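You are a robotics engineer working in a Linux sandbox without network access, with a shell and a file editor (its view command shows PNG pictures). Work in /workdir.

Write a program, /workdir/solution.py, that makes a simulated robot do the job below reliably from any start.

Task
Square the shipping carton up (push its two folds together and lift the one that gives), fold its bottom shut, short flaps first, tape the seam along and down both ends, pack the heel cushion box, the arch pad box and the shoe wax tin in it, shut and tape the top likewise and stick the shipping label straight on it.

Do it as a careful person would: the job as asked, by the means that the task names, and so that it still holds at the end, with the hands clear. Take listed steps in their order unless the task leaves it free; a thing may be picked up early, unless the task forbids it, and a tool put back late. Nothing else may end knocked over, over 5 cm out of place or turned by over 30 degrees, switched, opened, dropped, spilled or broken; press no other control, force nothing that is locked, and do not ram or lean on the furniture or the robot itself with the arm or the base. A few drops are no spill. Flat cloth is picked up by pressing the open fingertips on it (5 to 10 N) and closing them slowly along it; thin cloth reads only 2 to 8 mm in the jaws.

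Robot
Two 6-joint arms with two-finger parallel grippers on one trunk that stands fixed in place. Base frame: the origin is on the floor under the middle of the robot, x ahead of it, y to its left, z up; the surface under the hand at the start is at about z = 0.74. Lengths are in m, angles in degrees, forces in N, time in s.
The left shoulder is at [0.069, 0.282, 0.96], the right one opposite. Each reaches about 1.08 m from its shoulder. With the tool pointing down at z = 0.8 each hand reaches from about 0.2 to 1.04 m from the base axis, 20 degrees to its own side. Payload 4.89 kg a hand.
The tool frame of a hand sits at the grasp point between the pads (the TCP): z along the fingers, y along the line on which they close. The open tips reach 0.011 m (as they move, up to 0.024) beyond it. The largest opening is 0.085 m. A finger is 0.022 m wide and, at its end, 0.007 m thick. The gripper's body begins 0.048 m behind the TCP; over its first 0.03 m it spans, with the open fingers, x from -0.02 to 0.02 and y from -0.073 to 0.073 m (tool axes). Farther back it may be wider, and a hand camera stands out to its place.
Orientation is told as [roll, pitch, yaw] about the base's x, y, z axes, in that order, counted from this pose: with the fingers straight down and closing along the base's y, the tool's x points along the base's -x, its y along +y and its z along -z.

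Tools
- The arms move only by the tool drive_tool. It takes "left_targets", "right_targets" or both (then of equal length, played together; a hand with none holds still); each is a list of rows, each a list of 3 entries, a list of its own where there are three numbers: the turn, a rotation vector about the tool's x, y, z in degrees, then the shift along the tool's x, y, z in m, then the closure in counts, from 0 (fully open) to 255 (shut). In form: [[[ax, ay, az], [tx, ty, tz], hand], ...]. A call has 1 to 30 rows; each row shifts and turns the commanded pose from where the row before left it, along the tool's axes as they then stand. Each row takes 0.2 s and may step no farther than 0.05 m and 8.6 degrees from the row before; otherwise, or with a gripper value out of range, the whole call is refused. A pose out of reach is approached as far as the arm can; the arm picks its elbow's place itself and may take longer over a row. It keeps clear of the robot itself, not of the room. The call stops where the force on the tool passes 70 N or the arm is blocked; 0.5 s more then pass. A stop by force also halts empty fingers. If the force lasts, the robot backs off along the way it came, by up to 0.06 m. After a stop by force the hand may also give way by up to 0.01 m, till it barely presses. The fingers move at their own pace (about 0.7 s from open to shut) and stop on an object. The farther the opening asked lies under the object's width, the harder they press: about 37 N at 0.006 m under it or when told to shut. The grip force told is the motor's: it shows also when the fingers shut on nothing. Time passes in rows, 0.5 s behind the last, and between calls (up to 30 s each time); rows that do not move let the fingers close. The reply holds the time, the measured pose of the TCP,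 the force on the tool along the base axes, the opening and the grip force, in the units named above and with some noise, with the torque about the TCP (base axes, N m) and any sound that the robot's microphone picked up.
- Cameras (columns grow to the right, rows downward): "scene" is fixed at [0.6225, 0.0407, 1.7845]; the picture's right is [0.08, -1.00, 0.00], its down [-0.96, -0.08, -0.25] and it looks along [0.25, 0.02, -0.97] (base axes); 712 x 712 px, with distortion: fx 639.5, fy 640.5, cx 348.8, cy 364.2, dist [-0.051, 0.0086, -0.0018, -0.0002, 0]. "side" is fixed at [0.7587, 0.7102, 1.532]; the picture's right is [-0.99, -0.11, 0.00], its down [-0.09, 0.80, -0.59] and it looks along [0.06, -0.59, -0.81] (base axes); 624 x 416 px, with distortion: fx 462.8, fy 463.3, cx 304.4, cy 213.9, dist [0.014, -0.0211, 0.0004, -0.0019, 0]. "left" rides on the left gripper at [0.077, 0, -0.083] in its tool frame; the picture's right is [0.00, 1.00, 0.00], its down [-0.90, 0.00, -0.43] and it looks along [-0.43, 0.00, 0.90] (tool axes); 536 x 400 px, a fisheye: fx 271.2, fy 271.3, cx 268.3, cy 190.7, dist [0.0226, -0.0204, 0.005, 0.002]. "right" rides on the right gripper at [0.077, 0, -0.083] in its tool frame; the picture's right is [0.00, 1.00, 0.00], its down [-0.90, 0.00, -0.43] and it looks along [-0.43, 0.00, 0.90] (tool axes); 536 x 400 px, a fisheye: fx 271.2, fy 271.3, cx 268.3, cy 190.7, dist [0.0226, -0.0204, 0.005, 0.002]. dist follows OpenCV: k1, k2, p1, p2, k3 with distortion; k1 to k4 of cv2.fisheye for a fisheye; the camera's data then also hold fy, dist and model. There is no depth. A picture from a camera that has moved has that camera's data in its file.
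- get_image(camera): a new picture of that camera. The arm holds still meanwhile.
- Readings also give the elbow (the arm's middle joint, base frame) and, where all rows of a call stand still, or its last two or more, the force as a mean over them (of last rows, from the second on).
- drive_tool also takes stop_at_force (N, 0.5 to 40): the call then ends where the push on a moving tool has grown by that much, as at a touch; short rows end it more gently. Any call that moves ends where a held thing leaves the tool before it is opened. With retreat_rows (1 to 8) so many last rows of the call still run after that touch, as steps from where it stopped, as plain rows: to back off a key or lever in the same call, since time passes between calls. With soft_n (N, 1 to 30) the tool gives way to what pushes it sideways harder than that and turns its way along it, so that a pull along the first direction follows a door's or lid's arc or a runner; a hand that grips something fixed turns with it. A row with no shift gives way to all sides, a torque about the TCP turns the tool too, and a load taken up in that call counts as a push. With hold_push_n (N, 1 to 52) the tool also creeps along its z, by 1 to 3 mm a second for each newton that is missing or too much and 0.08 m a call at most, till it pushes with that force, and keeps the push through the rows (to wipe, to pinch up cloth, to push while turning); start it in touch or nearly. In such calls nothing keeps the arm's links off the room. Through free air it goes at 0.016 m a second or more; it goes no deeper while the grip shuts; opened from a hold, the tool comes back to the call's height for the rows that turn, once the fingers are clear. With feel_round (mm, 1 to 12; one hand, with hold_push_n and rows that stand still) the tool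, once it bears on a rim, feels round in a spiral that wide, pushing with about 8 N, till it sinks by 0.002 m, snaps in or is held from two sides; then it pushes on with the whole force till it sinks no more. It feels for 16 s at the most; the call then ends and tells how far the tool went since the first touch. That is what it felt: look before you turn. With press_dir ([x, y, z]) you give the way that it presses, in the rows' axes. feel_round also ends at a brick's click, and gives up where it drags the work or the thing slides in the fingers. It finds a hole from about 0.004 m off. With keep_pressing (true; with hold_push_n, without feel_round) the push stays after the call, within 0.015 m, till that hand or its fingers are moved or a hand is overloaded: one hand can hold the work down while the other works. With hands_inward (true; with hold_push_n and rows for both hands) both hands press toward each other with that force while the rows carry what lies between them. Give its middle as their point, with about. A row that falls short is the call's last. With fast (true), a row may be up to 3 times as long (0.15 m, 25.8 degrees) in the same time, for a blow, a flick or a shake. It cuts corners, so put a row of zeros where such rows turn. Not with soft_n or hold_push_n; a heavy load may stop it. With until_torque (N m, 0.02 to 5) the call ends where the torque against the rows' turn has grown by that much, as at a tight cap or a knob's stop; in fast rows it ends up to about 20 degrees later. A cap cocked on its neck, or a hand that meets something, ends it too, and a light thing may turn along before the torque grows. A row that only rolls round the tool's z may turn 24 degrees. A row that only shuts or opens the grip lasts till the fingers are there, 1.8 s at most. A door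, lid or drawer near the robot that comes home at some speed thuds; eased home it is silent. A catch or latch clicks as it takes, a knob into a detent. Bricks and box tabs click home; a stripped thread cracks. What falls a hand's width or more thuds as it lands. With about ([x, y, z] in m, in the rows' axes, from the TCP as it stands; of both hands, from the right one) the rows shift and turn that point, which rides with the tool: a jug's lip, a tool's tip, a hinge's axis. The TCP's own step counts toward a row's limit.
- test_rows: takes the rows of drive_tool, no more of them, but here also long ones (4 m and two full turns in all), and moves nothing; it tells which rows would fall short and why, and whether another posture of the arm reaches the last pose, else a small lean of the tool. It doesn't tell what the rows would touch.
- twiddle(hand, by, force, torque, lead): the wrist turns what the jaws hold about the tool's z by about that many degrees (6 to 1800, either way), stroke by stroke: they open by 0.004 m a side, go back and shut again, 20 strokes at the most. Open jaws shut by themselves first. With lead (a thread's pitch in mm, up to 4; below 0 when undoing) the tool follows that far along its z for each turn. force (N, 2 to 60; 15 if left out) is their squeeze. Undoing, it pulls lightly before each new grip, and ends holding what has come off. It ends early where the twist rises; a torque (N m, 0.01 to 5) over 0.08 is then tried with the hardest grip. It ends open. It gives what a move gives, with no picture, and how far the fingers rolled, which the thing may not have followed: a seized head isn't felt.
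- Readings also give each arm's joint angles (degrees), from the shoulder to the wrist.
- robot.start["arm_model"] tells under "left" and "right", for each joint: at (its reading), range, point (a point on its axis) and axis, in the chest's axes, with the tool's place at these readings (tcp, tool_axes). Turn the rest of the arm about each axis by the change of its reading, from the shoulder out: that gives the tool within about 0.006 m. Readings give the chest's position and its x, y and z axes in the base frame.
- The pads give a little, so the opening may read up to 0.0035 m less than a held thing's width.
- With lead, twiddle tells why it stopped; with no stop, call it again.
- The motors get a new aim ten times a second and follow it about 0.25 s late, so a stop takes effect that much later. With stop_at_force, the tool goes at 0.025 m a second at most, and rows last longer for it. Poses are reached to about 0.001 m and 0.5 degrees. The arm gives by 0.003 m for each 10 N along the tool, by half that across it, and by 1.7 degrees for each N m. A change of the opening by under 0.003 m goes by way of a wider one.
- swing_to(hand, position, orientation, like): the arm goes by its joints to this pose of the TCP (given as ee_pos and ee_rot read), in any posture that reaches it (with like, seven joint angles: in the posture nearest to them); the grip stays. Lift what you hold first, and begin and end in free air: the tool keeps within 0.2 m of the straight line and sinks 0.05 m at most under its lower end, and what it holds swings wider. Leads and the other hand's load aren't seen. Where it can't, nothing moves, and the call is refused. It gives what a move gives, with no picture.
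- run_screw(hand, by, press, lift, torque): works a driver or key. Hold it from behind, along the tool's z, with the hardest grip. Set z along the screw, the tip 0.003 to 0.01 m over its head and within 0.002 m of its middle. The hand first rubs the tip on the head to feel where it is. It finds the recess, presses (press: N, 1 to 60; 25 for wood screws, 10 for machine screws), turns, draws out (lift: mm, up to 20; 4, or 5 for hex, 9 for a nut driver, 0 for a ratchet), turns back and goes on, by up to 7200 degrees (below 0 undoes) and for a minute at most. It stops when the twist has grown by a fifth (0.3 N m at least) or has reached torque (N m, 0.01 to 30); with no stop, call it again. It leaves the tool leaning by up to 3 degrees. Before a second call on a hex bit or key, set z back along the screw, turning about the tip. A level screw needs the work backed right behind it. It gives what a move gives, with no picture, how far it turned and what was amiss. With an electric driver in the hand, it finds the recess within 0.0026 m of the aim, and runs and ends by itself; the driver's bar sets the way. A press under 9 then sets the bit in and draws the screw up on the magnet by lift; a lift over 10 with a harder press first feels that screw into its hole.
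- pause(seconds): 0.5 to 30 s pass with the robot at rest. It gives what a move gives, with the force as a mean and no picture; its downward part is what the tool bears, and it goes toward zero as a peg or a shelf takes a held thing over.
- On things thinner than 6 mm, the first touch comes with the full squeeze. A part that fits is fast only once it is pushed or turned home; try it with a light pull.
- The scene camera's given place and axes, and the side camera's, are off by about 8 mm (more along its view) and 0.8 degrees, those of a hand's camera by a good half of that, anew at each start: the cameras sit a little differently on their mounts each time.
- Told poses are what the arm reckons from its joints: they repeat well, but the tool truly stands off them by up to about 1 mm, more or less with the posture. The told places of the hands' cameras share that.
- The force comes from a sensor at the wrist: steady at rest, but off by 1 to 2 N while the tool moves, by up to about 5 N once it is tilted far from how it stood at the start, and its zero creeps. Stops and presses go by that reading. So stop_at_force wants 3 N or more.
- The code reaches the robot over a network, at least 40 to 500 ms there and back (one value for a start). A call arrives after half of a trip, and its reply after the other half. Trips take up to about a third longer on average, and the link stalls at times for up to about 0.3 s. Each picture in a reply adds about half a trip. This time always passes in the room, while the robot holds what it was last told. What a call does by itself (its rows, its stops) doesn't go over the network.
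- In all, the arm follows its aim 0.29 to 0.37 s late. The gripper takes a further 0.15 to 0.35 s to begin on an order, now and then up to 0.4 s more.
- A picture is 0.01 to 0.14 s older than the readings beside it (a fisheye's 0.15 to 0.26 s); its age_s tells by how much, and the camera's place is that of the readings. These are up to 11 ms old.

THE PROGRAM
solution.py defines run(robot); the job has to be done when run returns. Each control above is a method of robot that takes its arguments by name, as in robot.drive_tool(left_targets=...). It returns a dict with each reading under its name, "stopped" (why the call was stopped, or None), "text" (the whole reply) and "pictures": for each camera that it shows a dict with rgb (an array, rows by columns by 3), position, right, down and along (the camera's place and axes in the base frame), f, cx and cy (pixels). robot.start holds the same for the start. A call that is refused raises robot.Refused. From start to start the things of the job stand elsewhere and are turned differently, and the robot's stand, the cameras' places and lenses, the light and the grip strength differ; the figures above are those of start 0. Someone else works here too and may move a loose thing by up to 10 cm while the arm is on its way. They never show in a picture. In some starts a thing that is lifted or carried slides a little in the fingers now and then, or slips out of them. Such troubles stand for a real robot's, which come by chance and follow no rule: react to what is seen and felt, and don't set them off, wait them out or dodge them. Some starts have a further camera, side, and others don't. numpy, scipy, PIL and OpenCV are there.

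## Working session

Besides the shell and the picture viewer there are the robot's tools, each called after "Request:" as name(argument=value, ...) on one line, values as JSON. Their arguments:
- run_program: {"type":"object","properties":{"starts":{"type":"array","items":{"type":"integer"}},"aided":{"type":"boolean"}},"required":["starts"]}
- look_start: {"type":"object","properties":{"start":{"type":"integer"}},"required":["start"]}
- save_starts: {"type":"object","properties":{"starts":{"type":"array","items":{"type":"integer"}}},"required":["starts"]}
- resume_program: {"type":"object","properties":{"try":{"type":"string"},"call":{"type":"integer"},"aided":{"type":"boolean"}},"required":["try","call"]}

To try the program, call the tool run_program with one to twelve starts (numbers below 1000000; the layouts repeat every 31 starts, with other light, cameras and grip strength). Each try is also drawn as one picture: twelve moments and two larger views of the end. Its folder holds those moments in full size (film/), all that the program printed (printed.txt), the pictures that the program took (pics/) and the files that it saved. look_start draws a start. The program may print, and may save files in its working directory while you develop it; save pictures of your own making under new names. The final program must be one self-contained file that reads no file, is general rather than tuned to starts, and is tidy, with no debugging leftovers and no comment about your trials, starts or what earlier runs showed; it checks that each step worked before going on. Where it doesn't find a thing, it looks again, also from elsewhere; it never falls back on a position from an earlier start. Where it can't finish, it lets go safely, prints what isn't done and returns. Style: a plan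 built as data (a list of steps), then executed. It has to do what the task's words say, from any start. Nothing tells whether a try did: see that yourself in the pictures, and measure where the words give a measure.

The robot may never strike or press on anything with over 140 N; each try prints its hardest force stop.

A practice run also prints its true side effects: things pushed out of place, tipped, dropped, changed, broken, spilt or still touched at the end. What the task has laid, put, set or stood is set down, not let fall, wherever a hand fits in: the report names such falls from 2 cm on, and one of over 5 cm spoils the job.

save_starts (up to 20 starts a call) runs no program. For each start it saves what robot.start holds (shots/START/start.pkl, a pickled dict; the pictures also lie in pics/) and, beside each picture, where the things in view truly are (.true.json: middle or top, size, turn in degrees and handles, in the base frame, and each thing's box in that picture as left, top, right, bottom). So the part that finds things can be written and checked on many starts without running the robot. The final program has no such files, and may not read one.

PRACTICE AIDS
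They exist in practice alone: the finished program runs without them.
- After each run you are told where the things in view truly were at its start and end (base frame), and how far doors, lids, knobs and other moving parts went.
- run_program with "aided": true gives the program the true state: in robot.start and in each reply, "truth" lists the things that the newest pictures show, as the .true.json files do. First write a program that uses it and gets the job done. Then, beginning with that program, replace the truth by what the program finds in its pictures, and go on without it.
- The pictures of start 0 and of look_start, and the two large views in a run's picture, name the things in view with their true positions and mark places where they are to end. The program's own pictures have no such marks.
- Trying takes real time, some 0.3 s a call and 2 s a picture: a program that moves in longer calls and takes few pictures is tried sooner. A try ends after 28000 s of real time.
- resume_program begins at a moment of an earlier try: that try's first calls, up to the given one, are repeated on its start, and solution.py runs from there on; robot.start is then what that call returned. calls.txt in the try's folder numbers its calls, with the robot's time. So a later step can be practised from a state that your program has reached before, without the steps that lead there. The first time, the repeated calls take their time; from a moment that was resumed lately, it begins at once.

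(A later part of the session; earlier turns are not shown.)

```bash
cd /workdir; sed -n 1,440p dev/job.py
```

```text
# -------------------------------------------------------------- hand poses

WORK_X, WORK_YAW = 0.735, 50
ACROSS = yawed(-90) @ DOWN
GUN_GRASP = Pose(vec(-0.173, 0.035, 0), frame(vec(sind(10), 0, -cosd(10)), X), 0.0)
GUN_GRIP, GUN_NOSE, GUN_MIDDLE, HANDLE_END = 0.022, X * 0.032, vec(-0.145, 0.05, 0), vec(-0.268, 0.0346, 0)
HANDLE_GRIPS, HANGING_X, HANGING_LIFT = ((40, -1), (-40, 1), (0, 1), (0, -1)), 0.87, 0.275
GUN_BALLS = np.vstack([balls_along((0, 0, -0.016), (0, 0, 0.016), 0.011),
                       balls_along((-0.16, 0.035, 0), (-0.28, 0.035, 0), 0.016),
                       *(balls_along((-0.025, 0.02, k), (-0.06, 0.04, k), 0.016) for k in (-0.012, 0.012)),
                       np.c_[block(ROLL, (0.08, 0.08, 0.034), form=ROUND)[:, ::2].reshape(-1, 3), np.full(30, 0.014)]])

# The hanging gun's angle, the hand's lean and its lift; the pads keep the gun aslant, so the hand swings it past upright.
GUN_LAYING = ((90, 0, 0.02), (90, -35, 0.02), *((angle, -30, 0) for angle in range(90, -1, -15)))

# The right wall's angle as the carton opens, the right hand's lean and the push of both hands in N.
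OPENING_ARC = ((18, -5, 25), (25, -5, 20), (35, -5, 16), (50, -10, 11), (65, -15, 7))
BESIDE_FOLDS, LEAST_OPENING, AJAR, PAST_SQUARE = (0, -5, -7), 11, 17, 131

# How far the fingertips trail behind the hand as they drag the carton.
FINGER_GIVE = 0.005

# Spots along a fold, from its middle, and the most that the room at each of them counts for.
FOLD_SPOTS = ((0, 0.018), (0.012, 0.007), (-0.012, 0.007), (0.024, 0.006), (-0.024, 0.006))

# The roller's way: along the seam and over the top face in mm, and the gun's steepness.
TAPE_UP_WALL = ((-117, -31, 100), (-117, -20, 100))
TAPE_ONTO_TOP = ((-117, -5, 100), (-124, 2, 99), (-124, 9, 97), (-117, 14, 93), (-107, 15, 88), (-105, 7, 85), (-80, 6, 83))
TAPE_FIRST_HALF = ((-50, 6, 80), (-20, 6, 75))
TAPE_SECOND_HALF = ((30, 5, 55), (80, 4.5, 34), (95, 5, 8), (110, 4.5, 2))
TAPE_ROUND_EDGE = ((117, 11, 0), (127, 7, 0), (130, -2, 0), (122, -7, 0), (122, -14, 0))
TAPE_OFF_EDGE = ((126, -10, 0), (131, -10, 0), (131, -12, 0), (122, -14, 0))
TAPE_START, TAPE_END, TAPE_BASE = (-122, -44, 100), (122, -42, 0), 0.0012

# The label's pinched end as it is laid: angle and distance from its far edge, and the hand's pitch.
LABEL_ARC = ((55, 0.135, 30), (51, 0.12, 30), (45, 0.119, 28), (32, 0.12, 28), (20, 0.121, 28), (12, 0.121, 28),
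             (7, 0.119, 28))
LABEL_PINCH, LABEL_EDGE = 0.016, vec(-LABEL_LENGTH / 2, 0.038, TAPE_BASE)
LABEL_PEEL = (0, 0.01), (0.001, 0.02), (0.005, 0.04), (0.012, 0.06), (0.02, 0.09), (0.02, 0.13)


def touch_pose(point, normal, R, o=0.0):
    """The fingertips just touch the plane through a point, from the side that its normal faces."""
    return Pose.tip(point + normal * (0.011 * abs(R[:, 0] @ normal) + (0.007 + o / 2) * abs(R[:, 1] @ normal)), R, o)


def leaning(lean, camera):
    """Axes of a hand that points down, its wrist leaning toward a level vector by its length in degrees."""
    angle = np.linalg.norm(lean)
    return frame(-Z * cosd(angle) - lean * (sind(angle) / max(angle, 1e-9)), camera)


def flap_pose(hinge, out, angle, radius, R, o=0.0, away=0.0):
    """The fingertips on the outside of a flap that is folded inward by an angle."""
    along, normal = Z * cosd(angle) - out * sind(angle), out * cosd(angle) + Z * sind(angle)
    return touch_pose(hinge + along * radius + normal * (BOARD + away), normal, R, o)


def wall_pose(hand, splay, pitch, flip, raised, away):
    """Both fingertips against an end wall, as seen from the middle of the carton."""
    out = Y * SIDE[hand]
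    R = frame(vec(cosd(pitch), 0, -sind(pitch)) * cosd(splay) - out * sind(splay), out * flip)
    return Pose.tip(out * (HALF_LENGTH + away) + R[:, 0] * flip * 0.011 + raised, R, 0.05)


def fold_poses(angle, lean, push, pitch=0):
    """The hands at the two folds of the lying carton, as seen from the middle of its lowest wall."""
    R = rot(X, lean) @ rot(Y, -pitch) @ ACROSS
    fold = vec(0, -LENGTH / 2 - WIDTH * cosd(angle), BOARD + WIDTH * sind(angle))
    overlap = 0.006 * (angle > 0) + 0.026 * sind(pitch)
    return {'left': Pose.tip(vec(0, LENGTH / 2 + 0.013 - push * SIDE_GIVE, 0.0015), ACROSS, 0.052),
            'right': Pose.tip(fold - R[:, 0] * (0.013 - push * SIDE_GIVE) + R[:, 2] * overlap, R, 0.052)}


def bending_pose(angle, lean, pitch, away=0.0):
    """The right fingertips against the right wall of the lying carton."""
    along, out = vec(0, -cosd(angle), sind(angle)), vec(0, -sind(angle), -cosd(angle))
    R = rot(X, lean * ramp(angle, 90, 125)) @ rot(Y, -pitch * ramp(angle, 25, 60)) @ ACROSS
    tip = along * WIDTH - Y * 0.014 - Z * 0.02 if angle < 90 else along * 0.16 + out * 0.003 - R[:, 0] * 0.011
    return Pose.tip(vec(0, -LENGTH / 2 - away, 0.003) + tip, R)


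def squaring_balls():
    """The room that squaring takes: the right wall with the hand beside it, and the left wall as it leans out."""
    hand = bending_pose(AJAR, 0, 0, 0.008)
    walls = [balls_along(vec(x, y, 0), vec(x, y - WIDTH * cosd(angle), WIDTH * sind(angle)), 0.002)
             for y, angle in ((-LENGTH / 2, AJAR), (LENGTH / 2 - BOARD, PAST_SQUARE)) for x in np.arange(-0.14, 0.145, 0.01)]
    return np.vstack(walls + [moved_balls(hand_balls(0), hand.p, hand.R)])


def roller_pose(along, up, steepness):
    """The hand that holds the gun's roller at a place given in mm, as seen from the middle of the seam."""
    nose = -vec(cosd(steepness), 0, sind(steepness))
    return GUN_GRASP.placed(vec(along / 1000, 0, up / 1000 + TAPE_BASE), np.column_stack([nose, np.cross(Y, nose), Y]))


def handle_pose(angle, lean, camera, rolled=0):
    """The hand at the end of the gun's handle, which is raised about the nose, as seen from the bench under the roller."""
    point = rot(Y, angle) @ (rot(X, rolled) @ HANDLE_END + Z * GUN_HEIGHT - GUN_NOSE) + GUN_NOSE
    return Pose(point, rot(Y, lean) @ frame(-Z, X * camera), 0.0)


def pinch_pose(point, ahead, pitch, o=0.0):
    """One finger under a sheet and one over it."""
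    return Pose.tip(point, frame(ahead * cosd(pitch) - Z * sind(pitch), np.cross(ahead, Z))).opened(o)


def laying_pose(angle, distance, pitch):
    """The hand that lays the label, as seen from the middle of the seam."""
    return pinch_pose(LABEL_EDGE + vec(cosd(angle), 0, sind(angle)) * distance, -X, pitch)


def at(origin, Q, station):
    return {hand: pose.placed(origin, Q) for hand, pose in station.items()}


# --------------------------------------------------------------------- job

class Job:
    """The steps of the job. Each one looks, acts, and checks what it did."""

    def __init__(self, robot):
        self.rig = Rig(robot)
        self.bench = Bench(self.rig)
        self.carton = self.bench.carton
        self.held = dict.fromkeys(HANDS)
        self.homes = {}

    def survey(self):
        self.bench.survey()

    def room_at(self, balls, place):
        moved = moved_balls(balls, vec(place[0], place[1], TABLE), yawed(place[2]))
        return self.rig.room_gap(moved, ('bench', 'carton'))

    # ---- squaring up

    def spot_at_fold(self, hand, place):
        """The room that a hand finds beside a fold of the flat carton, and how far from the fold's middle."""
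        pose = fold_poses(*BESIDE_FOLDS)[hand]
        balls = moved_balls(hand_balls(pose.o), pose.p + Y * WIDTH / 2, pose.R)
        balls = balls[balls[:, 2] < 0.12]
        return max((min(self.room_at(balls + (along, 0, 0, 0), place), most), along) for along, most in FOLD_SPOTS)

    def sliding_way(self):
        """Places through which the flat carton slides to where the hands have room at its folds; none if they have."""
        start = self.carton.place[:3]
        corners = block(Z * 0.004, (2 * (LONG_HINGE + FLAP), LENGTH + WIDTH + BOARD, 0))[0]
        rim = np.vstack([balls_along(a, b, 0.002) for a, b in zip(corners, np.roll(corners, 1, 0))])

        def room(place):
            gap = self.room_at(rim, place)
            return gap if gap < 0 else min(gap, *(self.spot_at_fold(hand, place)[0] for hand in HANDS))

        def merit(place):
            return room(place) - 0.05 * abs(place[0] - 0.75) - 0.0002 * abs(place[2]) - 0.02 * abs(place[1] - 0.04)

        if 0.735 < start[0] < 0.81 and abs(start[2]) < 10 and room(start) > 0.008:
            return []
        goal = vec(*max(product(np.arange(0.75, 0.812, 0.015), start[1] + np.arange(-0.1, 0.1, 0.004), (-7, 0, 7)), key=merit))
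        nudges = np.array(list(product((0, -0.004, 0.004, -0.008, 0.008), (0, -0.004, 0.004, -0.008, 0.008), [0])))
        way = [start]
        for left in range(max(4, int(abs(goal[2] - start[2]) / 3)) + 2, 1, -1):
            ahead = way[-1] + (goal - way[-1]) / left
            way.append(ahead + max(nudges, key=lambda n: min(self.room_at(rim, ahead + n), 0.008) - 0.1 * np.abs(n).sum()))
        return way[1:] + [goal]

    def make_room(self):
        """Slides the flat carton, under the fingertips, to where both folds can be reached."""
        rig, carton, way = self.rig, self.carton, self.sliding_way()

        def press(place, height, spots):
            return at(vec(place[0], place[1], TABLE + height), yawed(place[2]),
                      {h: Pose.tip(vec(-spots[1], spots[0] * SIDE[h], 0), ACROSS, 0.052) for h in HANDS})

        if not way or carton.shear > LEAST_OPENING:
            return
        spots = rig.choose([(0.15, 0), (0.15, 0.05), (0.15, 0.09), (0.12, 0.09), (0.1, 0.1)],
                           lambda spots: [press(place, 0.1, spots) for place in (carton.place, way[-1])])
        self.bench.approach(carton, press(carton.place, 0.1, spots))
        way = self.sliding_way() or way[-1:]
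        led = way + X * np.clip(way[-1][0] - carton.place[0], -FINGER_GIVE, FINGER_GIVE)
        rig.move(press(carton.place, 0.025, spots))
        rig.move(*(press(place, 0.004, spots) for place in (carton.place, carton.place, *led)), step=0.01, turn=3)
        rig.move(press(led[-1], 0.02, spots), press(led[-1], 0.1, spots))
        carton.place[:3] = way[-1]
        self.bench.find(carton)
        require(not self.sliding_way() or carton.is_near(way[-1], 0.008, 3), 'the carton did not slide along')

    def open_up(self):
        """Pushes the two folds together and lifts the one that gives."""
        rig, carton = self.rig, self.carton
        along = {hand: self.spot_at_fold(hand, carton.place)[1] for hand in HANDS}

        def folds(angle, lean, push, pitch=0, shift=0.0, up=0.0):
            poses = fold_poses(angle, lean, push, pitch)
            return at(carton.front(), carton.axes(), {h: poses[h] + vec(along[h], -shift, up) for h in HANDS})

        def room_to_square(shift):
            balls = moved_balls(squaring_balls() - (0, shift, 0, 0), carton.front(), carton.axes())
            return min(rig.room_gap(balls, ['carton', 'bench', 'order board']), 0.01)

        def arc(shift, pitch):
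            return [folds(*way, pitch * ramp(way[0], 18, 50), shift * ramp(way[0], 25, 50)) for way in OPENING_ARC]

        def gives(push):
            rig.move(folds(10, -5, push), step=0.005, dwell=3)
            rig.move(*arc(shift, pitch)[:3], step=0.012)
            return (rig.force('left') - rig.force('right')) @ carton.axes()[:, 1] / 2 < 26

        if carton.shear > LEAST_OPENING:
            return
        self.bench.approach(carton, folds(*BESIDE_FOLDS, up=0.11))
        shifts = max(np.linspace(0, 0.02, 5), key=room_to_square), 0.025
        shift, pitch = rig.choose(product(shifts, (0, 10, 20, 30)), lambda option: arc(*option)[2:],
                                  ['carton', 'bench', 'order board', *self.bench.goods], 0.01)
        require(rig.move(folds(*BESIDE_FOLDS), stop_at_force=8), 'something is in the way')
        lifted = folds(0, -5, 11)
        lifted['right'] += carton.axes() @ vec(0, 0.001, 0.03)
        carton.opened = True
        rig.move(folds(0, -5, 10), lifted, step=0.007)
        if not any(gives(push) for push in (32, 45)):
            rig.move(lifted, folds(0, -5, 10), folds(*BESIDE_FOLDS), step=0.012)
            raise Failure('neither fold gives')
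        rig.move(*arc(shift, pitch)[3:], step=0.012)
        rig.pause(3)
        rig.move(folds(50, -10, 0, pitch, shift), folds(35, -5, -5, pitch, shift), folds(22, 0, -8, pitch, shift, 0.03), step=0.02)
        carton.place[:2] -= shift * carton.axes()[:2, 1]
        carton.place = carton.sheared(AJAR)
        self.bench.find(carton)
        require(carton.shear > LEAST_OPENING, 'the carton did not open')

    def set_square(self):
        """Holds the carton by a flap and bends its walls past square, so that they spring back to it."""
        rig, carton = self.rig, self.carton
        R = rot(Y, -55) @ DOWN

        def pin(back, up):
            return at(carton.front(), carton.axes(), {'left': touch_pose(vec(-0.124 - back, -0.026, BOARD + up), Z, R)})

        def bend(angle, slant, away=0.0, up=0.0):
            return at(carton.front() + Z * up, carton.axes(), {'right': bending_pose(angle, *slant, away)})

        start = carton.shear
        slant = rig.choose(product((0, 15, 30), (15, 25, 35)),
                           lambda slant: [{**pin(0, 0.02), **bend(a, slant)} for a in (60, 90, 110, PAST_SQUARE)], ['carton'])
        away = rig.choose((0.008, 0.003), lambda away: [bend(start, slant, away)], ['carton'], 0.014)
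        self.bench.approach(carton, {**pin(0.06, 0.04), **bend(start, slant, away, 0.07)}, margin=0.02)
        way = {**pin(0.025, 0.01), **bend(start, slant, away, 0.03)}, {**pin(0, 0.005), **bend(start, slant, away)}
        require(rig.move(*way, step=0.03, stop_at_force=12), 'something is in the way')
        rig.move(pin(0, -0.0045), step=0.005, dwell=1)
        rig.move(*(bend(angle, slant) for angle in np.linspace(start, PAST_SQUARE, 10)), step=0.035)
        rig.pause(8)
        rig.move(*(bend(angle, slant) for angle in (120, 105, 90, 75)), bend(65, slant, 0.02), step=0.035)
        rig.move({**pin(0, 0.012), **bend(65, slant, 0.03, 0.03)}, pin(0.06, 0.04))
        carton.place = carton.sheared(80)
        self.bench.find(carton)
        require(carton.shear > 72, 'the carton does not stay square')

    # ---- turning the carton

    def work_place(self):
        """The place on the bench with the most room round the standing carton."""
        probe = np.array([[0, 0, 0.04, 0], [0.05, 0, 0.04, 0]])
        y = max(np.arange(-0.08, 0.16, 0.005),
                key=lambda y: min(self.room_at(probe, (WORK_X, y, 0)), 0.225) - 0.1 * abs(y - 0.04))
        return vec(WORK_X, y)

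    def carry(self, tipped, yaw):
        """Takes the carton between both hands and sets it down at the work place, tipped and turned."""
        rig, carton = self.rig, self.carton
        tip, goal = tipped - carton.tipped, np.r_[self.work_place(), yaw]

        def way():
            corners = all_corners(carton.shape(90, *carton.place[4:])) - Z * carton.height(90, carton.tipped)
            frames = []
            for share, lift in [(0, 0)] + [(f, 0.014) for f in np.linspace(0, 1, 13)] + [(1, -0.0015)]:
                x, y, turn = carton.place[:3] + (goal - carton.place[:3]) * share
                Q = yawed(turn) @ rot(Y, tip * share)
                frames.append((vec(x, y, TABLE + lift - (corners @ Q[2]).min()), Q))
            return frames

        def hold(frame, away, grips):
            return at(*frame, {h: wall_pose(h, *grip, away) for h, grip in grips.items()})

        def stations(grips):
            return [hold(frames[0], 0.03, grips), hold(frames[-1], 0.025, grips)] + [hold(f, 0, grips) for f in frames[::2]]

        if not tip and carton.is_near(goal, 0.035, 9):
            return
        frames, grips, raised = way(), {}, rot(Y, -tip) @ Z * 0.012 * (tipped == TOP_UP)
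        pitches = (45, 55, 35, 65, 25) if tip else (60, 75, 45, 90)
        options = [(splay, pitch, flip, raised) for splay, pitch, flip in product((45, 35, 55, 28, 65, 20), pitches, (1, -1))
                   if flip > 0 or splay >= 45]
        for hand in HANDS:
            grips[hand] = rig.choose(options, lambda grip: stations({**grips, hand: grip}), ['carton'])
        self.bench.approach(carton, hold(frames[0], 0.03, grips))
        frames = way()
        rig.move(hold(frames[0], -0.005, grips), step=0.01, dwell=1)
        carton.elsewhere = [carton.place]
        carton.place = np.r_[goal, carton.shear if carton.bottom_shut else 90, FLAPS_OPEN if tip else carton.flaps, tipped]
        rig.move(*(hold(frame, -0.005, grips) for frame in frames[1:-1]), dwell=1)
        rig.move(hold(frames[-1], -0.005, grips), hold(frames[-1], 0.025, grips), step=0.007)
        views = self.bench.find(carton)
        require(carton.tipped == tipped and carton.is_near(goal, 0.035, 9), 'the carton did not go along')
        if tipped == BOTTOM_UP and carton.flaps.max() < 20:
            self.bench.calibrate(views)

    def keep_in_place(self):
        """Brings the carton back if it has left the work place."""
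        self.carry(self.carton.tipped, WORK_YAW)

    # ---- flaps

    def fold_short_flaps(self, angle):
        """Bends both short flaps past flat, so that they stay down."""
        rig, carton = self.rig, self.carton

        def flap(hand, pitch, angle, away=0.0):
            origin, Q = carton.top()
            out = Q[:, 0] * SIDE[hand]
            return flap_pose(origin + out * LENGTH / 2 + Z * (SHORT_HINGE - HALF_HEIGHT), out, angle, 0.06,
                             rot(Y, -pitch) @ leaning(out * 15, out), away=away)

        def flaps(angle, away=0.0):
            return {hand: flap(hand, pitch, angle, away) for hand, pitch in pitches.items()}

        self.keep_in_place()
        pitches = {h: rig.choose((15, 22, 30), lambda pitch: [{h: flap(h, pitch, a, 0.025)} for a in (0, 40, 80)], ['carton'])
                   for h in HANDS}
        self.bench.approach(carton, flaps(0, 0.025))
        rig.move(flaps(0), *(flaps(a) for a in np.linspace(15, 95, 7)))
        rig.move(flaps((95 + angle) / 2), flaps(angle), stop_at_force=15)
        rig.pause(4)
        rig.move(*(flaps(a) for a in np.linspace(100, 40, 5)), flaps(30, 0.03))
        carton.flaps[:] = SHORT_FOLDED
        self.bench.find(carton)
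        require(carton.flaps[0] > 45, 'the short flaps do not stay down')

    def fold_long_flaps(self):
        """Holds the short flaps down and folds the long ones over them."""
        rig, carton = self.rig, self.carton

        def press(height):
            R = leaning(Y * (1 + 12 * ramp(height, 0.03, 0.11)), -Y)
            return {'left': touch_pose(vec(0, -0.04 + 0.02 * ramp(height, 0.03, 0.11), height), Z, R, OPEN).placed(*carton.top())}

        def flap(hand, angle, away=0.0, lean=None):
            out, radius = -Y * SIDE[hand], {'left': 0.08, 'right': 0.084}[hand]
            R = leaning(leans[hand] if lean is None else lean, out)
            pose = flap_pose(out * WIDTH / 2 - Z * 0.001, out, angle, radius - (radius - 0.055) * angle / 90, R, 0.05, away)
            return {hand: pose.placed(*carton.top())}

        if carton.flaps[1] > 35:
            return
        self.keep_in_place()
        leans = {'right': Y * 22, 'left': rig.choose([vec(along, -15, 0) for along in (0, 10, 20, 30)],
                                                     lambda lean: [flap('left', a, 0.02, lean) for a in (0, 45, 90)], ['carton'])}
        self.bench.approach(carton, {**press(0.11), **flap('right', 0, 0.025)})
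        rig.move(press(0.03), press(0), step=0.025)
        rig.move(press(-0.028), dwell=1, stop_at_force=20)
        rig.move(*(flap('right', a) for a in (0, 8, 16, 25, 35, 45, 60, 75, 90)), flap('right', 90, -0.004))
        rig.move(press(0.125))
        rig.travel(flap('left', 0, 0.02))
        rig.move(*(flap('left', a) for a in np.linspace(0, 92, 9)))
        rig.pause(4)
        rig.move(*({**flap('left', a, away), **flap('right', a, away)} for a, away in ((70, 0), (50, 0), (35, 0.03))))
        carton.flaps[:] = LONG_FOLDED
        self.bench.find(carton)
        require(carton.flaps[1] > 35, 'the long flaps do not stay down')

    # ---- taking and setting down

    def seize(self, hand, thing, grasps, width, ignore=()):
        """Shuts the fingers on a thing; where reach is short, the hand leans. Returns the grasp and the hand's pose."""
        rig, bench = self.rig, self.bench
        openings = (max(width + 0.02, min(width + 0.033, 0.07)), width + 0.015, width + 0.01, width + 0.007)

        def reach(opening, roll, grasp):
            pose = grasp.placed(thing.foot(), thing.axes())
            return Pose(pose.p, pose.R @ rot(X, roll), opening)

        opening, roll, grasp = rig.choose(product(openings, (0, -5, 5, -10, 10), grasps),
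                                          lambda option: [{hand: reach(*option).back(d)} for d in (0, 0.08)],
                                          [thing.name, 'order board', 'bench', *ignore], 0.004)
        bench.approach(thing, {hand: reach(opening, roll, grasp).back(0.08) - thing.sidestep()})
        pose = reach(opening, roll, grasp)
        reached = rig.move({hand: pose - thing.sidestep()}, {hand: pose}, stop_at_force=15)
        if reached:
            rig.grip(**{hand: 0.0})
        if not reached or abs(rig.opening(hand) - width) > 0.007:
            rig.grip(**{hand: opening})
            bench.missing.append(thing)
            raise Failure('the %s is not in the fingers' % thing.name)
        bench.things.remove(thing)
        bench.map_room()
        return grasp, pose

    def take(self, hand, thing, grasps, width, balls):
        """Picks a thing up by one of its grasps."""
        rig = self.rig
        grasp, pose = self.seize(hand, thing, grasps, width)
        self.held[hand] = Held(thing, grasp, balls)
        self.homes.setdefault(thing, (pose, thing.place))
        rig.load[hand] = self.held[hand].load()
        rig.move({hand: rig.aim[hand] + Z * 0.015}, {hand: rig.aim[hand] + vec(-0.01, 0, 0.07)}, step=0.025)
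        self.check_hold(hand)

    def is_holding(self, hand):
        return self.rig.opening(hand) > 0.006

    def feel_hold(self, hand):
        require(self.is_holding(hand), 'the %s has slipped out of the fingers' % self.held[hand].name)

    def see_hold(self, hand):
        """Sees how the thing sits in the hand."""
        held, views = self.held[hand], self.bench.shoot(hand)
        self.feel_hold(hand)
        held.pose = self.rig.measured(hand)
        fit = refine(held, held.place, views)
        if fit.share < 0.7:
            fit = best_fit(fit, [refine(held, place, views) for place in held.other_shapes()], 0.1)
        if fit.share > 0.5:
            held.place = fit.place
        self.rig.load[hand] = held.load()

    def check_hold(self, hand):
        self.see_hold(hand)
        held = self.held[hand]
        require(np.abs(held.place[:3]).max() < 0.013 and abs(held.place[3]) < held.thing.most_turn,
                'the %s has slid in the fingers' % held.name)

    def set_down(self, hand, pose):
        """Lowers the held thing from over its place until it stands, and opens the fingers as the pose says."""
        rig, held = self.rig, self.held[hand]
        shut = held.carrying(pose).opened(0.0)
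        self.feel_hold(hand)
        for force in (3.5, 6):
```

```bash
cd /workdir; sed -n 440,860p dev/job.py
```

```text
        for force in (3.5, 6):
            touched = not rig.move({hand: shut - Z * 0.025}, step=0.004, stop_at_force=force)
            self.feel_hold(hand)
            require(touched, 'the %s finds nothing to stand on' % held.name)
            if rig.aim[hand].p[2] < shut.p[2] + 0.005:
                break
        self.held[hand] = rig.load[hand] = None
        del self.homes[held.thing]
        rig.grip(**{hand: pose.o})

    def put_back(self, hand):
        """Sets the held thing down where it was first taken from."""
        rig, held = self.rig, self.held[hand]
        pose, place = self.homes[held.thing]
        rig.travel({OTHER[hand]: PARKED[OTHER[hand]], hand: held.carrying(pose.opened(0.0) + vec(-0.01, 0, 0.11))})
        self.see_hold(hand)
        rig.move(*({hand: held.carrying(pose.opened(0.0) + Z * up)} for up in (0.1, 0.02)), step=0.025, stop_at_force=12)
        self.set_down(hand, pose)
        held.thing.place = place
        self.bench.things.append(held.thing)
        self.bench.map_room()
        rig.move(*({hand: rig.aim[hand].back(distance) - held.thing.sidestep()} for distance in (0, 0.08)))

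    # ---- taping

    def room_for_gun(self, place):
        gun = self.bench.gun
        return self.rig.room_gap(np.c_[gun.spot(GUN_BALLS[:, :3], place), GUN_BALLS[:, 3]], [gun.name, 'bench'])

    def slide_gun(self, goal):
        """Slides and turns the gun a stretch toward a goal, under the fingertips."""
        rig, bench, gun, start = self.rig, self.bench, self.bench.gun, self.bench.gun.place

        def astray(place):
            return sum(np.linalg.norm(gun.spot(point, place) - gun.spot(point, goal)) for point in (ROLL, HANDLE))

        def press(height, R, place=None):
            twist = 0 if place is None else place[2] - start[2]
            return {'right': touch_pose(gun.spot(ROLL, place) + Z * (ROLL_TOP + height), Z, yawed(twist) @ R, 0.06)}

        shift, twist = np.clip(gun.spot(ROLL, goal) - gun.spot(ROLL), -0.05, 0.05), np.clip(wrap(goal[2] - start[2]), -45, 45)
        places = [gun.place_with(ROLL, gun.spot(ROLL) + shift * (x, y, 0), start[2] + twist * share, start[3])
                  for x, y, share in product((1, 0), (1, 0), (1, 0.5, 0))]
        places = [place for place in sorted(places, key=astray) if astray(place) < astray(start) - 0.01
                  and self.room_for_gun(place) > min(0.004, self.room_for_gun(start) - 0.002)]
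        slants = [yawed(turn) @ rot(Y, lean) @ DOWN for lean in (0, -15, -30) for turn in range(0, 360, 30)]
        R, place = rig.choose(((R, place) for place in places for R in slants),
                              lambda way: [press(0.07, way[0]), press(0, way[0]), press(0, *way)], [gun.name], 0.01)
        bench.approach(gun, press(0.07, R))
        require(not rig.move(press(-0.012, R), stop_at_force=5), 'the tape gun is not under the fingers')
        height = (rig.aim['right'].p - press(0, R)['right'].p)[2] - 0.004
        rig.move(press(height, R), dwell=1)
        rig.move(press(height, R, place), step=0.008, turn=3, stop_at_force=15)
        rig.move({'right': rig.aim['right'] + Z * 0.08})
        bench.find(gun)
        require(astray(gun.place) < astray(start) - 0.004, 'the tape gun did not slide along')

    def draw_gun_out(self, ways, ignore):
        """Slides the gun toward its first place until the hand has room for one of its ways to it."""
        gun, first = self.bench.gun, self.bench.gun_at_first
        yaw = gun.place[2] + wrap(first[2] - gun.place[2], 180)
        goal = gun.place_with(GUN_MIDDLE, gun.spot(GUN_MIDDLE, first), yaw, gun.place[3])
        while not gun.is_near(goal, 0.02, 10) and max(self.rig.leeway(way, ignore) for way in ways()) < 0.003:
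            self.slide_gun(goal)

    def turn_gun_over(self):
        """Lifts the gun by the end of its handle, so that it swings down between the pads, and lays it the other way."""
        rig, bench, gun, first = self.rig, self.bench, self.bench.gun, self.bench.gun_at_first
        ignore = [gun.name, 'bench', 'back']

        def lifting(grip):
            low = handle_pose(0, *grip, 180).placed(gun.foot(), gun.axes())
            back = max(low.p[0] - HANGING_X, 0)
            way = [low + vec(back * (cosd(angle) - 1), 0, HANGING_LIFT * sind(angle)) for angle in range(0, 91, 15)]
            return [{'right': pose} for pose in (*way, Pose(way[-1].p, gun.axes() @ handle_pose(0, 0, grip[1]).R, 0.0))]

        def laying(place):
            return [{'right': handle_pose(angle, lean, -grip[1]).placed(vec(*place[:2], TABLE + up), yawed(place[2]))}
                    for angle, lean, up in GUN_LAYING]

        self.draw_gun_out(lambda: map(lifting, HANDLE_GRIPS), ignore)
        grip = rig.choose(sorted(HANDLE_GRIPS, key=lambda grip: lifting(grip)[0]['right'].back(0.1).p[0]), lifting, ignore, 0.006)
        places = [gun.place_with(GUN_MIDDLE, gun.spot(GUN_MIDDLE, first) + (x, y, 0), first[2] + turn, 0)
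                  for y in (0.05, 0, 0.1) for x in np.linspace(0, -0.12, 7) for turn in (0, 180, 30, 150)]
        place = rig.choose([place for place in places if self.room_for_gun(place) > 0.012], laying, ignore, 0.01)
        self.seize('right', gun, [handle_pose(0, *grip, 180)], GUN_GRIP, ignore)
        rig.load['right'] = moved_balls(GUN_BALLS - np.r_[HANDLE_END, -0.01], 0, handle_pose(90, 0, -grip[1]).R.T @ rot(Y, 90))
        try:
            rig.move(*lifting(grip), step=0.02, turn=5)
            rig.travel(laying(place)[0])
            rig.move(*laying(place), step=0.02, turn=5, stop_at_force=30)
        finally:
            bench.lose(gun, place)
            self.let_go()
        self.recover()
        require(not gun.overturned, 'the tape gun did not turn over')

    def take_gun(self):
        gun, grasp = self.bench.gun, GUN_GRASP + Z * GUN_HEIGHT

        def reach(roll):
            pose = Pose(grasp.p, grasp.R @ rot(X, roll), GUN_GRIP + 0.015).placed(gun.foot(), gun.axes())
            return [{'right': pose.back(distance)} for distance in (0, 0.08)]

        if gun.overturned:
            self.turn_gun_over()
        self.draw_gun_out(lambda: map(reach, (0, -5, 5)), [gun.name, 'bench'])
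        self.take('right', gun, [grasp], GUN_GRIP, GUN_BALLS + (0, 0, GUN_HEIGHT, 0))

    def return_gun(self):
        if self.bench.gun in self.homes:
            if not self.held['right']:
                self.take_gun()
            self.put_back('right')

    def tape(self):
        """Holds the long flaps shut and runs a strip up one end, along the seam and down the other end."""
        rig, carton, offset = self.rig, self.carton, np.zeros(3)

        def hold(height, o):
            return {'left': touch_pose(vec(0.06, 0, height), Z, leaning(X * 20, X), o).placed(*carton.top())}

        def steady(height, along, lean):
            return {'left': touch_pose(vec(along, -0.07, height), Z, leaning(-Y * lean, -Y)).placed(origin, Q)}

        def roller(way_point):
            return {'right': self.held['right'].carrying(roller_pose(*(way_point + offset)).placed(origin, Q))}

        def roll(way, step):
            rig.move(*(roller(way_point) for way_point in way), step=step, turn=6, dwell=2)

        def lay(way, step):
            roll(way, step)
            require(not rig.heard('snap'), 'the tape has torn')

        def leverage():
            return (rig.torque('right') - idle_torque) @ Q[:, 1]

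        def lean_on_end(force):
            """Corrects the way toward this push on the far wall; tells whether the push is nearly there."""
            excess = (rig.force('right') - idle_force) @ Q[:, 0] - force
            offset[0] += np.clip(excess * 0.4, -2.5, 2.5)
            return excess > -2.5

        self.keep_in_place()
        self.take_gun()
        self.bench.approach(carton, hold(0.11, OPEN))
        origin, Q = carton.top()
        rig.move(hold(0.06, OPEN), hold(0.004, 0.065), hold(-0.009, 0.065), step=0.014)
        carton.flaps[:] = FLAPS_SHUT
        self.bench.map_room()

        rig.travel(roller(TAPE_START - X * 25))
        self.check_hold('right')
        roll([TAPE_START - X * 12], 0.012)
        idle_force, idle_torque, reach, push = rig.force('right'), rig.torque('right'), -4.0, 0.0
        rig.sounds, shut, walls = '', rig.opening('right'), []
        while push < 6 - 1.5 * rig.heard('rip') and rig.opening('right') < shut + 0.001 - 0.0006 * rig.heard('rip'):
            reach += np.clip((5.7 - push) * 1.2, 1, 4)
            require(reach < 24, 'the roller does not meet the carton')
            roll([TAPE_START + X * reach], 0.006)
            push = leverage() / 0.164
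            walls += [reach - push * 1.2] * bool(push > 3)
        offset[0] = min(walls, default=reach - push * 1.2)
        lay(TAPE_UP_WALL, 0.008)
        require(rig.heard('rip'), 'the tape did not take hold')
        lay(TAPE_ONTO_TOP, 0.008)
        offset[1] = np.clip(((rig.force('right') - idle_force)[2] - 10) * 0.35, -4, 4)
        lay(TAPE_FIRST_HALF, 0.012)

        rest = [roller(way_point) for way_point in TAPE_FIRST_HALF[-1:] + TAPE_SECOND_HALF + (TAPE_END,)]
        spot = rig.choose(product((0, -0.03, 0.03), (15, 25, 35)),
                          lambda spot: [{**steady(0, *spot), **station} for station in rest], ['carton'])
        rig.move({'left': rig.aim['left'].back(0.04).opened(OPEN) + Q[:, 0] * 0.02})
        rig.travel(steady(0.03, *spot), margin=0.015)
        free_force = rig.force('left')
        rig.move(steady(-0.005, *spot), step=0.012, dwell=2)
        rig.bear_down('left', 20, free_force)

        lay(TAPE_SECOND_HALF, 0.012)
        offset[:2] = offset[0] + offset[1], 0
        lay(TAPE_ROUND_EDGE, 0.005)
        for _ in range(6):
            if (rig.force('right') - idle_force)[2] > 4 or leverage() > 0.15:
                lay(TAPE_OFF_EDGE, 0.005)
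            elif lean_on_end(5.5):
                break
            else:
                lay(TAPE_ROUND_EDGE[-1:], 0.005)
        roll([TAPE_END], 0.008)
        for steepness in (40, 48, 52, 55, 58, 61, 65, 70):
            lean_on_end(5.5 if steepness < 50 else 7)
            roll([TAPE_END + Z * steepness], 0.008)
            if rig.heard('snap'):
                break
        rig.move(roller(TAPE_END + vec(30, 0, steepness)), steady(0.05, *spot), step=0.015)

    def check_tape(self):
        """Looks for flaps that stay shut, and for the strip along the seam and on both end walls."""
        bench, carton, views = self.bench, self.carton, []
        azimuths = {'left': (140, 120, 160), 'right': (300, 285, 270)}
        spots = [(vec(along, 0, 0), Z) for along in np.linspace(-0.1, 0.1, 7)]
        spots += [(vec(end * HALF_LENGTH, 0, -depth), X * end) for end in (-1, 1) for depth in (0.012, 0.025)]

        def is_taped(spot, normal):
            origin, Q = carton.top()
            points = origin + (spot + np.outer((-0.055, -0.008, 0.008, 0.055), Y)) @ Q.T
            contrasts = [view.tape_contrast(points, Q @ normal) for view in views]
            return max((c for c in contrasts if c is not None), default=1) > 0.12

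        for turn in range(3):
            self.rig.travel(bench.viewpoints(carton.top()[0], HANDS, turn, azimuths, 0.26, 0.2))
            views = bench.shoot('scene', *HANDS) + views
            if not bench.locate(carton, views[:3]):
                views = bench.find(carton)
            bench.map_room()
            require(carton.flaps[1] > 80, 'the flaps do not stay shut')
            spots = [spot for spot in spots if not is_taped(*spot)]
            if not spots:
                carton.bottom_shut = True
                return
        raise Failure('the tape does not cover the seam')

    # ---- packing

    def pack(self, name, along, across, inset, camera, lean):
        """Sets an article on the carton's floor, at a place given from its middle; it goes in clear of the wall."""
        rig, bench, carton, article = self.rig, self.bench, self.carton, self.bench.goods[name]
        width, grasp = article.extent(article.place[4])[1], Pose(Z * 0.028, leaning(-Y * lean, Y * camera), 0.0)
        corners = all_corners(article.shape_in_hand())

        def stowed(inset=0.0, up=0.0):
            return (grasp + vec(along, across + inset, 2 * BOARD + up)).placed(carton.foot(), carton.top()[1])

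        if article not in bench.things:
            return
        self.keep_in_place()
        grasps = sorted((grasp.placed(Z * article.place[3], yawed(turn)) for turn in article.grip_turns()),
                        key=lambda option: np.linalg.norm(turn_between(article.axes() @ option.R, stowed().R)))
        self.take('left', article, grasps, width, np.c_[corners, np.full(len(corners), 0.002)])
        bench.approach(carton, {'left': stowed(inset, 0.215)})
        self.check_hold('left')
        way = stowed(inset, 0.21), stowed(inset, 0.05), stowed(inset, 0.05), stowed(0, 0.048)
        if not rig.move(*({'left': self.held['left'].carrying(pose)} for pose in way), step=0.025, dwell=1, stop_at_force=20):
            self.feel_hold('left')
            require(rig.aim['left'].p[2] < stowed(up=0.075).p[2], 'something is in the way')
            rig.move({'left': rig.aim['left'] + Z * 0.008})
        self.set_down('left', stowed().opened(width + 0.012))
        rig.move({'left': rig.aim['left'] + Z * 0.05}, {'left': stowed(inset / 2, 0.22).opened(width + 0.012)}, step=0.035)
        if not bench.is_packed(article):
            bench.lose(article, article.place)
            raise Failure('the %s is not in the carton' % name)

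    # ---- labelling

    def label_poses(self):
        """The left hand looks on while the right one holds the label over the carton."""
        watch = self.bench.viewpoints(self.carton.top()[0], ['left'], 0, {'left': (60, 80, 40)}, 0.24, 0.17)
        return {**watch, 'right': laying_pose(60, 0.16, 30).placed(*self.carton.top())}

    def peel_label(self):
        """Pinches the label's free end and peels it off the feeder."""
        rig, bench, feeder = self.rig, self.bench, self.bench.feeder

        def peel(ahead, up, o=0.0, pitch=20):
            point = vec(LABEL_PINCH - LABEL_LENGTH / 2 + ahead, 0, FEEDER_HEIGHT + 0.0005 + up)
            return {'right': pinch_pose(point, X, pitch, o).placed(feeder.foot(), feeder.axes())}

        if feeder not in bench.settled:
            self.keep_in_place()
            bench.approach(feeder, peel(-0.045, 0.002, 0.03, 27), margin=0.015)
            rig.move(peel(0, 0.002, 0.03), step=0.015)
            rig.move(peel(0, 0.006), dwell=4, may_stop=True)
            rig.move(*(peel(*way) for way in LABEL_PEEL), step=0.012)
            rig.load['right'] = balls_along((0, 0, 0.07), (0, 0, 0.1), 0.05)
            bench.settled.append(feeder)
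        rig.travel(self.label_poses())
        if refine(feeder, feeder.place, bench.shoot('scene'), bench.others(feeder)).share > 0.7:
            rig.load['right'] = None
            bench.settled.remove(feeder)
            raise Failure('the label is still on the feeder')

    def lay_label(self):
        """Lays the label along one top flap, from its far edge on, and presses it down."""
        rig, carton = self.rig, self.carton

        def press(along, height, lean):
            return {'left': touch_pose(LABEL_EDGE + vec(along, 0, height), Z, leaning(lean, -X), 0.05).placed(*carton.top())}

        def dabs(*spots):
            return [press(along, height, lean) for along in spots for height in (0.01, -0.004, -0.004, 0.01)]

        if rig.load['right'] is None:
            return
        self.bench.approach(carton, self.label_poses())
        rig.load['right'] = None
        rig.move(*({'right': laying_pose(*way).placed(*carton.top())} for way in LABEL_ARC), step=0.009)
        lean = rig.choose([vec(along, across, 0) for across in (-8, 0, 8, 16) for along in (-8, 0)],
                          lambda lean: [{**press(along, 0.03, lean), 'right': rig.aim['right']} for along in (0.023, 0.06)],
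                          ['carton'], 0.012)
        rig.travel(press(0.023, 0.03, lean), margin=0.015)
        rig.move(*dabs(0.023, 0.06)[:-1], step=0.012)
        loose = rig.aim['right'].opened(0.008) + Z * 0.001
        rig.move({'right': loose}, dwell=3, may_stop=True)
        rig.move({'right': loose.back(0.04)}, {'right': loose.back(0.08) + Z * 0.03}, step=0.008)
        rig.move(press(0.06, 0.01, lean), *dabs(0.095, 0.122), press(0.122, 0.06, lean), step=0.012)

    def check_label(self):
        bench, carton = self.bench, self.carton
        views = bench.find(carton)
        origin, Q = carton.top()
        label = Label('label', *(origin + Q[:, 1] * LABEL_EDGE[1])[:2], carton.place[2] + 90, origin[2] - TABLE + 0.001)
        require(bench.locate(label, views), 'the label is not on the carton')
        require(abs(wrap(label.place[2] - carton.place[2], 90)) < 5, 'the label is not straight')

    # ---- ending, and mending what went wrong

    def withdraw(self):
        self.rig.travel(PARKED)

    def free_hands(self):
        """Takes the hands off whatever they touch, notes what they have lost and puts back what they hold."""
        rig, bench, retreats = self.rig, self.bench, {}
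        rig.pause()
        for hand, held in self.held.items():
            if held and not self.is_holding(hand):
                pose, place = self.homes[held.thing]
                bench.lose(held.thing, np.r_[place[:2] + (rig.aim[hand].p - pose.p)[:2], place[2:]])
                self.held[hand] = rig.load[hand] = None
            if rig.room_gap(rig.body(hand), ['back']) < 0.02:
                aim = rig.aim[hand] if rig.load[hand] is not None else rig.aim[hand].opened(max(rig.aim[hand].o, 0.01))
                retreats[hand] = max(aim.back(0.04) + Z * 0.02, aim + Z * 0.05, key=lambda pose: min(slack(joints(hand, pose)), 0))
        if retreats:
            rig.move(retreats, step=0.015, may_stop=True)
        for hand in HANDS:
            if self.held[hand]:
                self.put_back(hand)

    def recover(self):
        """After a step has failed, frees the hands and looks anew, from other sides."""
        bench = self.bench
        self.free_hands()
        if bench.surveyed:
            for thing in dict.fromkeys(bench.missing + [self.carton]):
                if isinstance(thing, Article) and thing.dropped and bench.is_packed(thing):
                    bench.things.remove(thing)
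                else:
                    bench.find(thing)
                bench.missing = [other for other in bench.missing if other is not thing]

    def let_go(self):
        """Sets down, right where it is, whatever could not be put back."""
        rig = self.rig
        for hand in HANDS:
            if rig.load[hand] is not None:
                rig.move({hand: rig.aim[hand] + Z * (TABLE - rig.aim[hand].p[2])}, stop_at_force=4)
                rig.load[hand] = None
                rig.grip(**{hand: OPEN})
                rig.move({hand: rig.aim[hand] + Z * 0.1}, may_stop=True)


# A step that fails is tried again, after going back by so many steps.
Step = namedtuple('Step', 'title action arguments back tries', defaults=((), 0, 6))

PLAN = [
    Step('find the things on the bench', Job.survey),
    Step('make room at the folds of the carton', Job.make_room),
    Step('push the folds together and lift one', Job.open_up, back=1),
    Step('set the carton square', Job.set_square),
    Step('stand it bottom up', Job.carry, (BOTTOM_UP, 0)),
    Step('turn its bottom seam to the gun', Job.carry, (BOTTOM_UP, WORK_YAW)),
    Step('fold the short bottom flaps', Job.fold_short_flaps, (125,)),
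    Step('fold the long bottom flaps', Job.fold_long_flaps),
    Step('tape the bottom', Job.tape),
    Step('put the gun back', Job.return_gun),
    Step('check the bottom tape', Job.check_tape, back=2, tries=4),
    Step('lay the carton on its side', Job.carry, (TURNED, 0)),
    Step('stand it top up', Job.carry, (TOP_UP, 0)),
    Step('turn its top seam to the gun', Job.carry, (TOP_UP, WORK_YAW)),
    Step('pack the heel cushion box', Job.pack, ('heel cushion box', 0.036, -0.033, 0.009, 1, 3)),
    Step('pack the arch pad box', Job.pack, ('arch pad box', -0.036, -0.022, 0, 1, 4)),
    Step('pack the shoe wax tin', Job.pack, ('shoe wax tin', 0.036, 0.06, -0.015, -1, 12)),
    Step('fold the short top flaps', Job.fold_short_flaps, (120,)),
    Step('fold the long top flaps', Job.fold_long_flaps),
    Step('tape the top', Job.tape),
    Step('put the gun back', Job.return_gun),
    Step('check the top tape', Job.check_tape, back=2, tries=4),
    Step('peel the label off the feeder', Job.peel_label),
    Step('stick the label on', Job.lay_label),
    Step('check the label', Job.check_label, tries=2),
    Step('take the hands away', Job.withdraw),
]


def run(robot):
    job, troubles = Job(robot), (Failure, ValueError, robot.Refused)
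    number, failures, setbacks = 0, Counter(), 0
    while number < len(PLAN):
        step = PLAN[number]
        try:
            job.bench.side = setbacks
            if setbacks:
                job.recover()
                setbacks = 0
            step.action(job, *step.arguments)
            number += 1
        except troubles as trouble:
            print('Trouble while trying to %s: %s.' % (step.title, trouble))
            failures[number] += 1
            if failures[number] >= step.tries:
                break
            number, setbacks = number - step.back * (not setbacks), failures[number]
    else:
        print('The carton is packed, taped and labelled.')
        return
    for action in (job.free_hands, job.let_go, job.withdraw):
        with suppress(*troubles):
            action()
    print('Not done: %s.' % '; '.join(step.title for step in PLAN[number:]))
```

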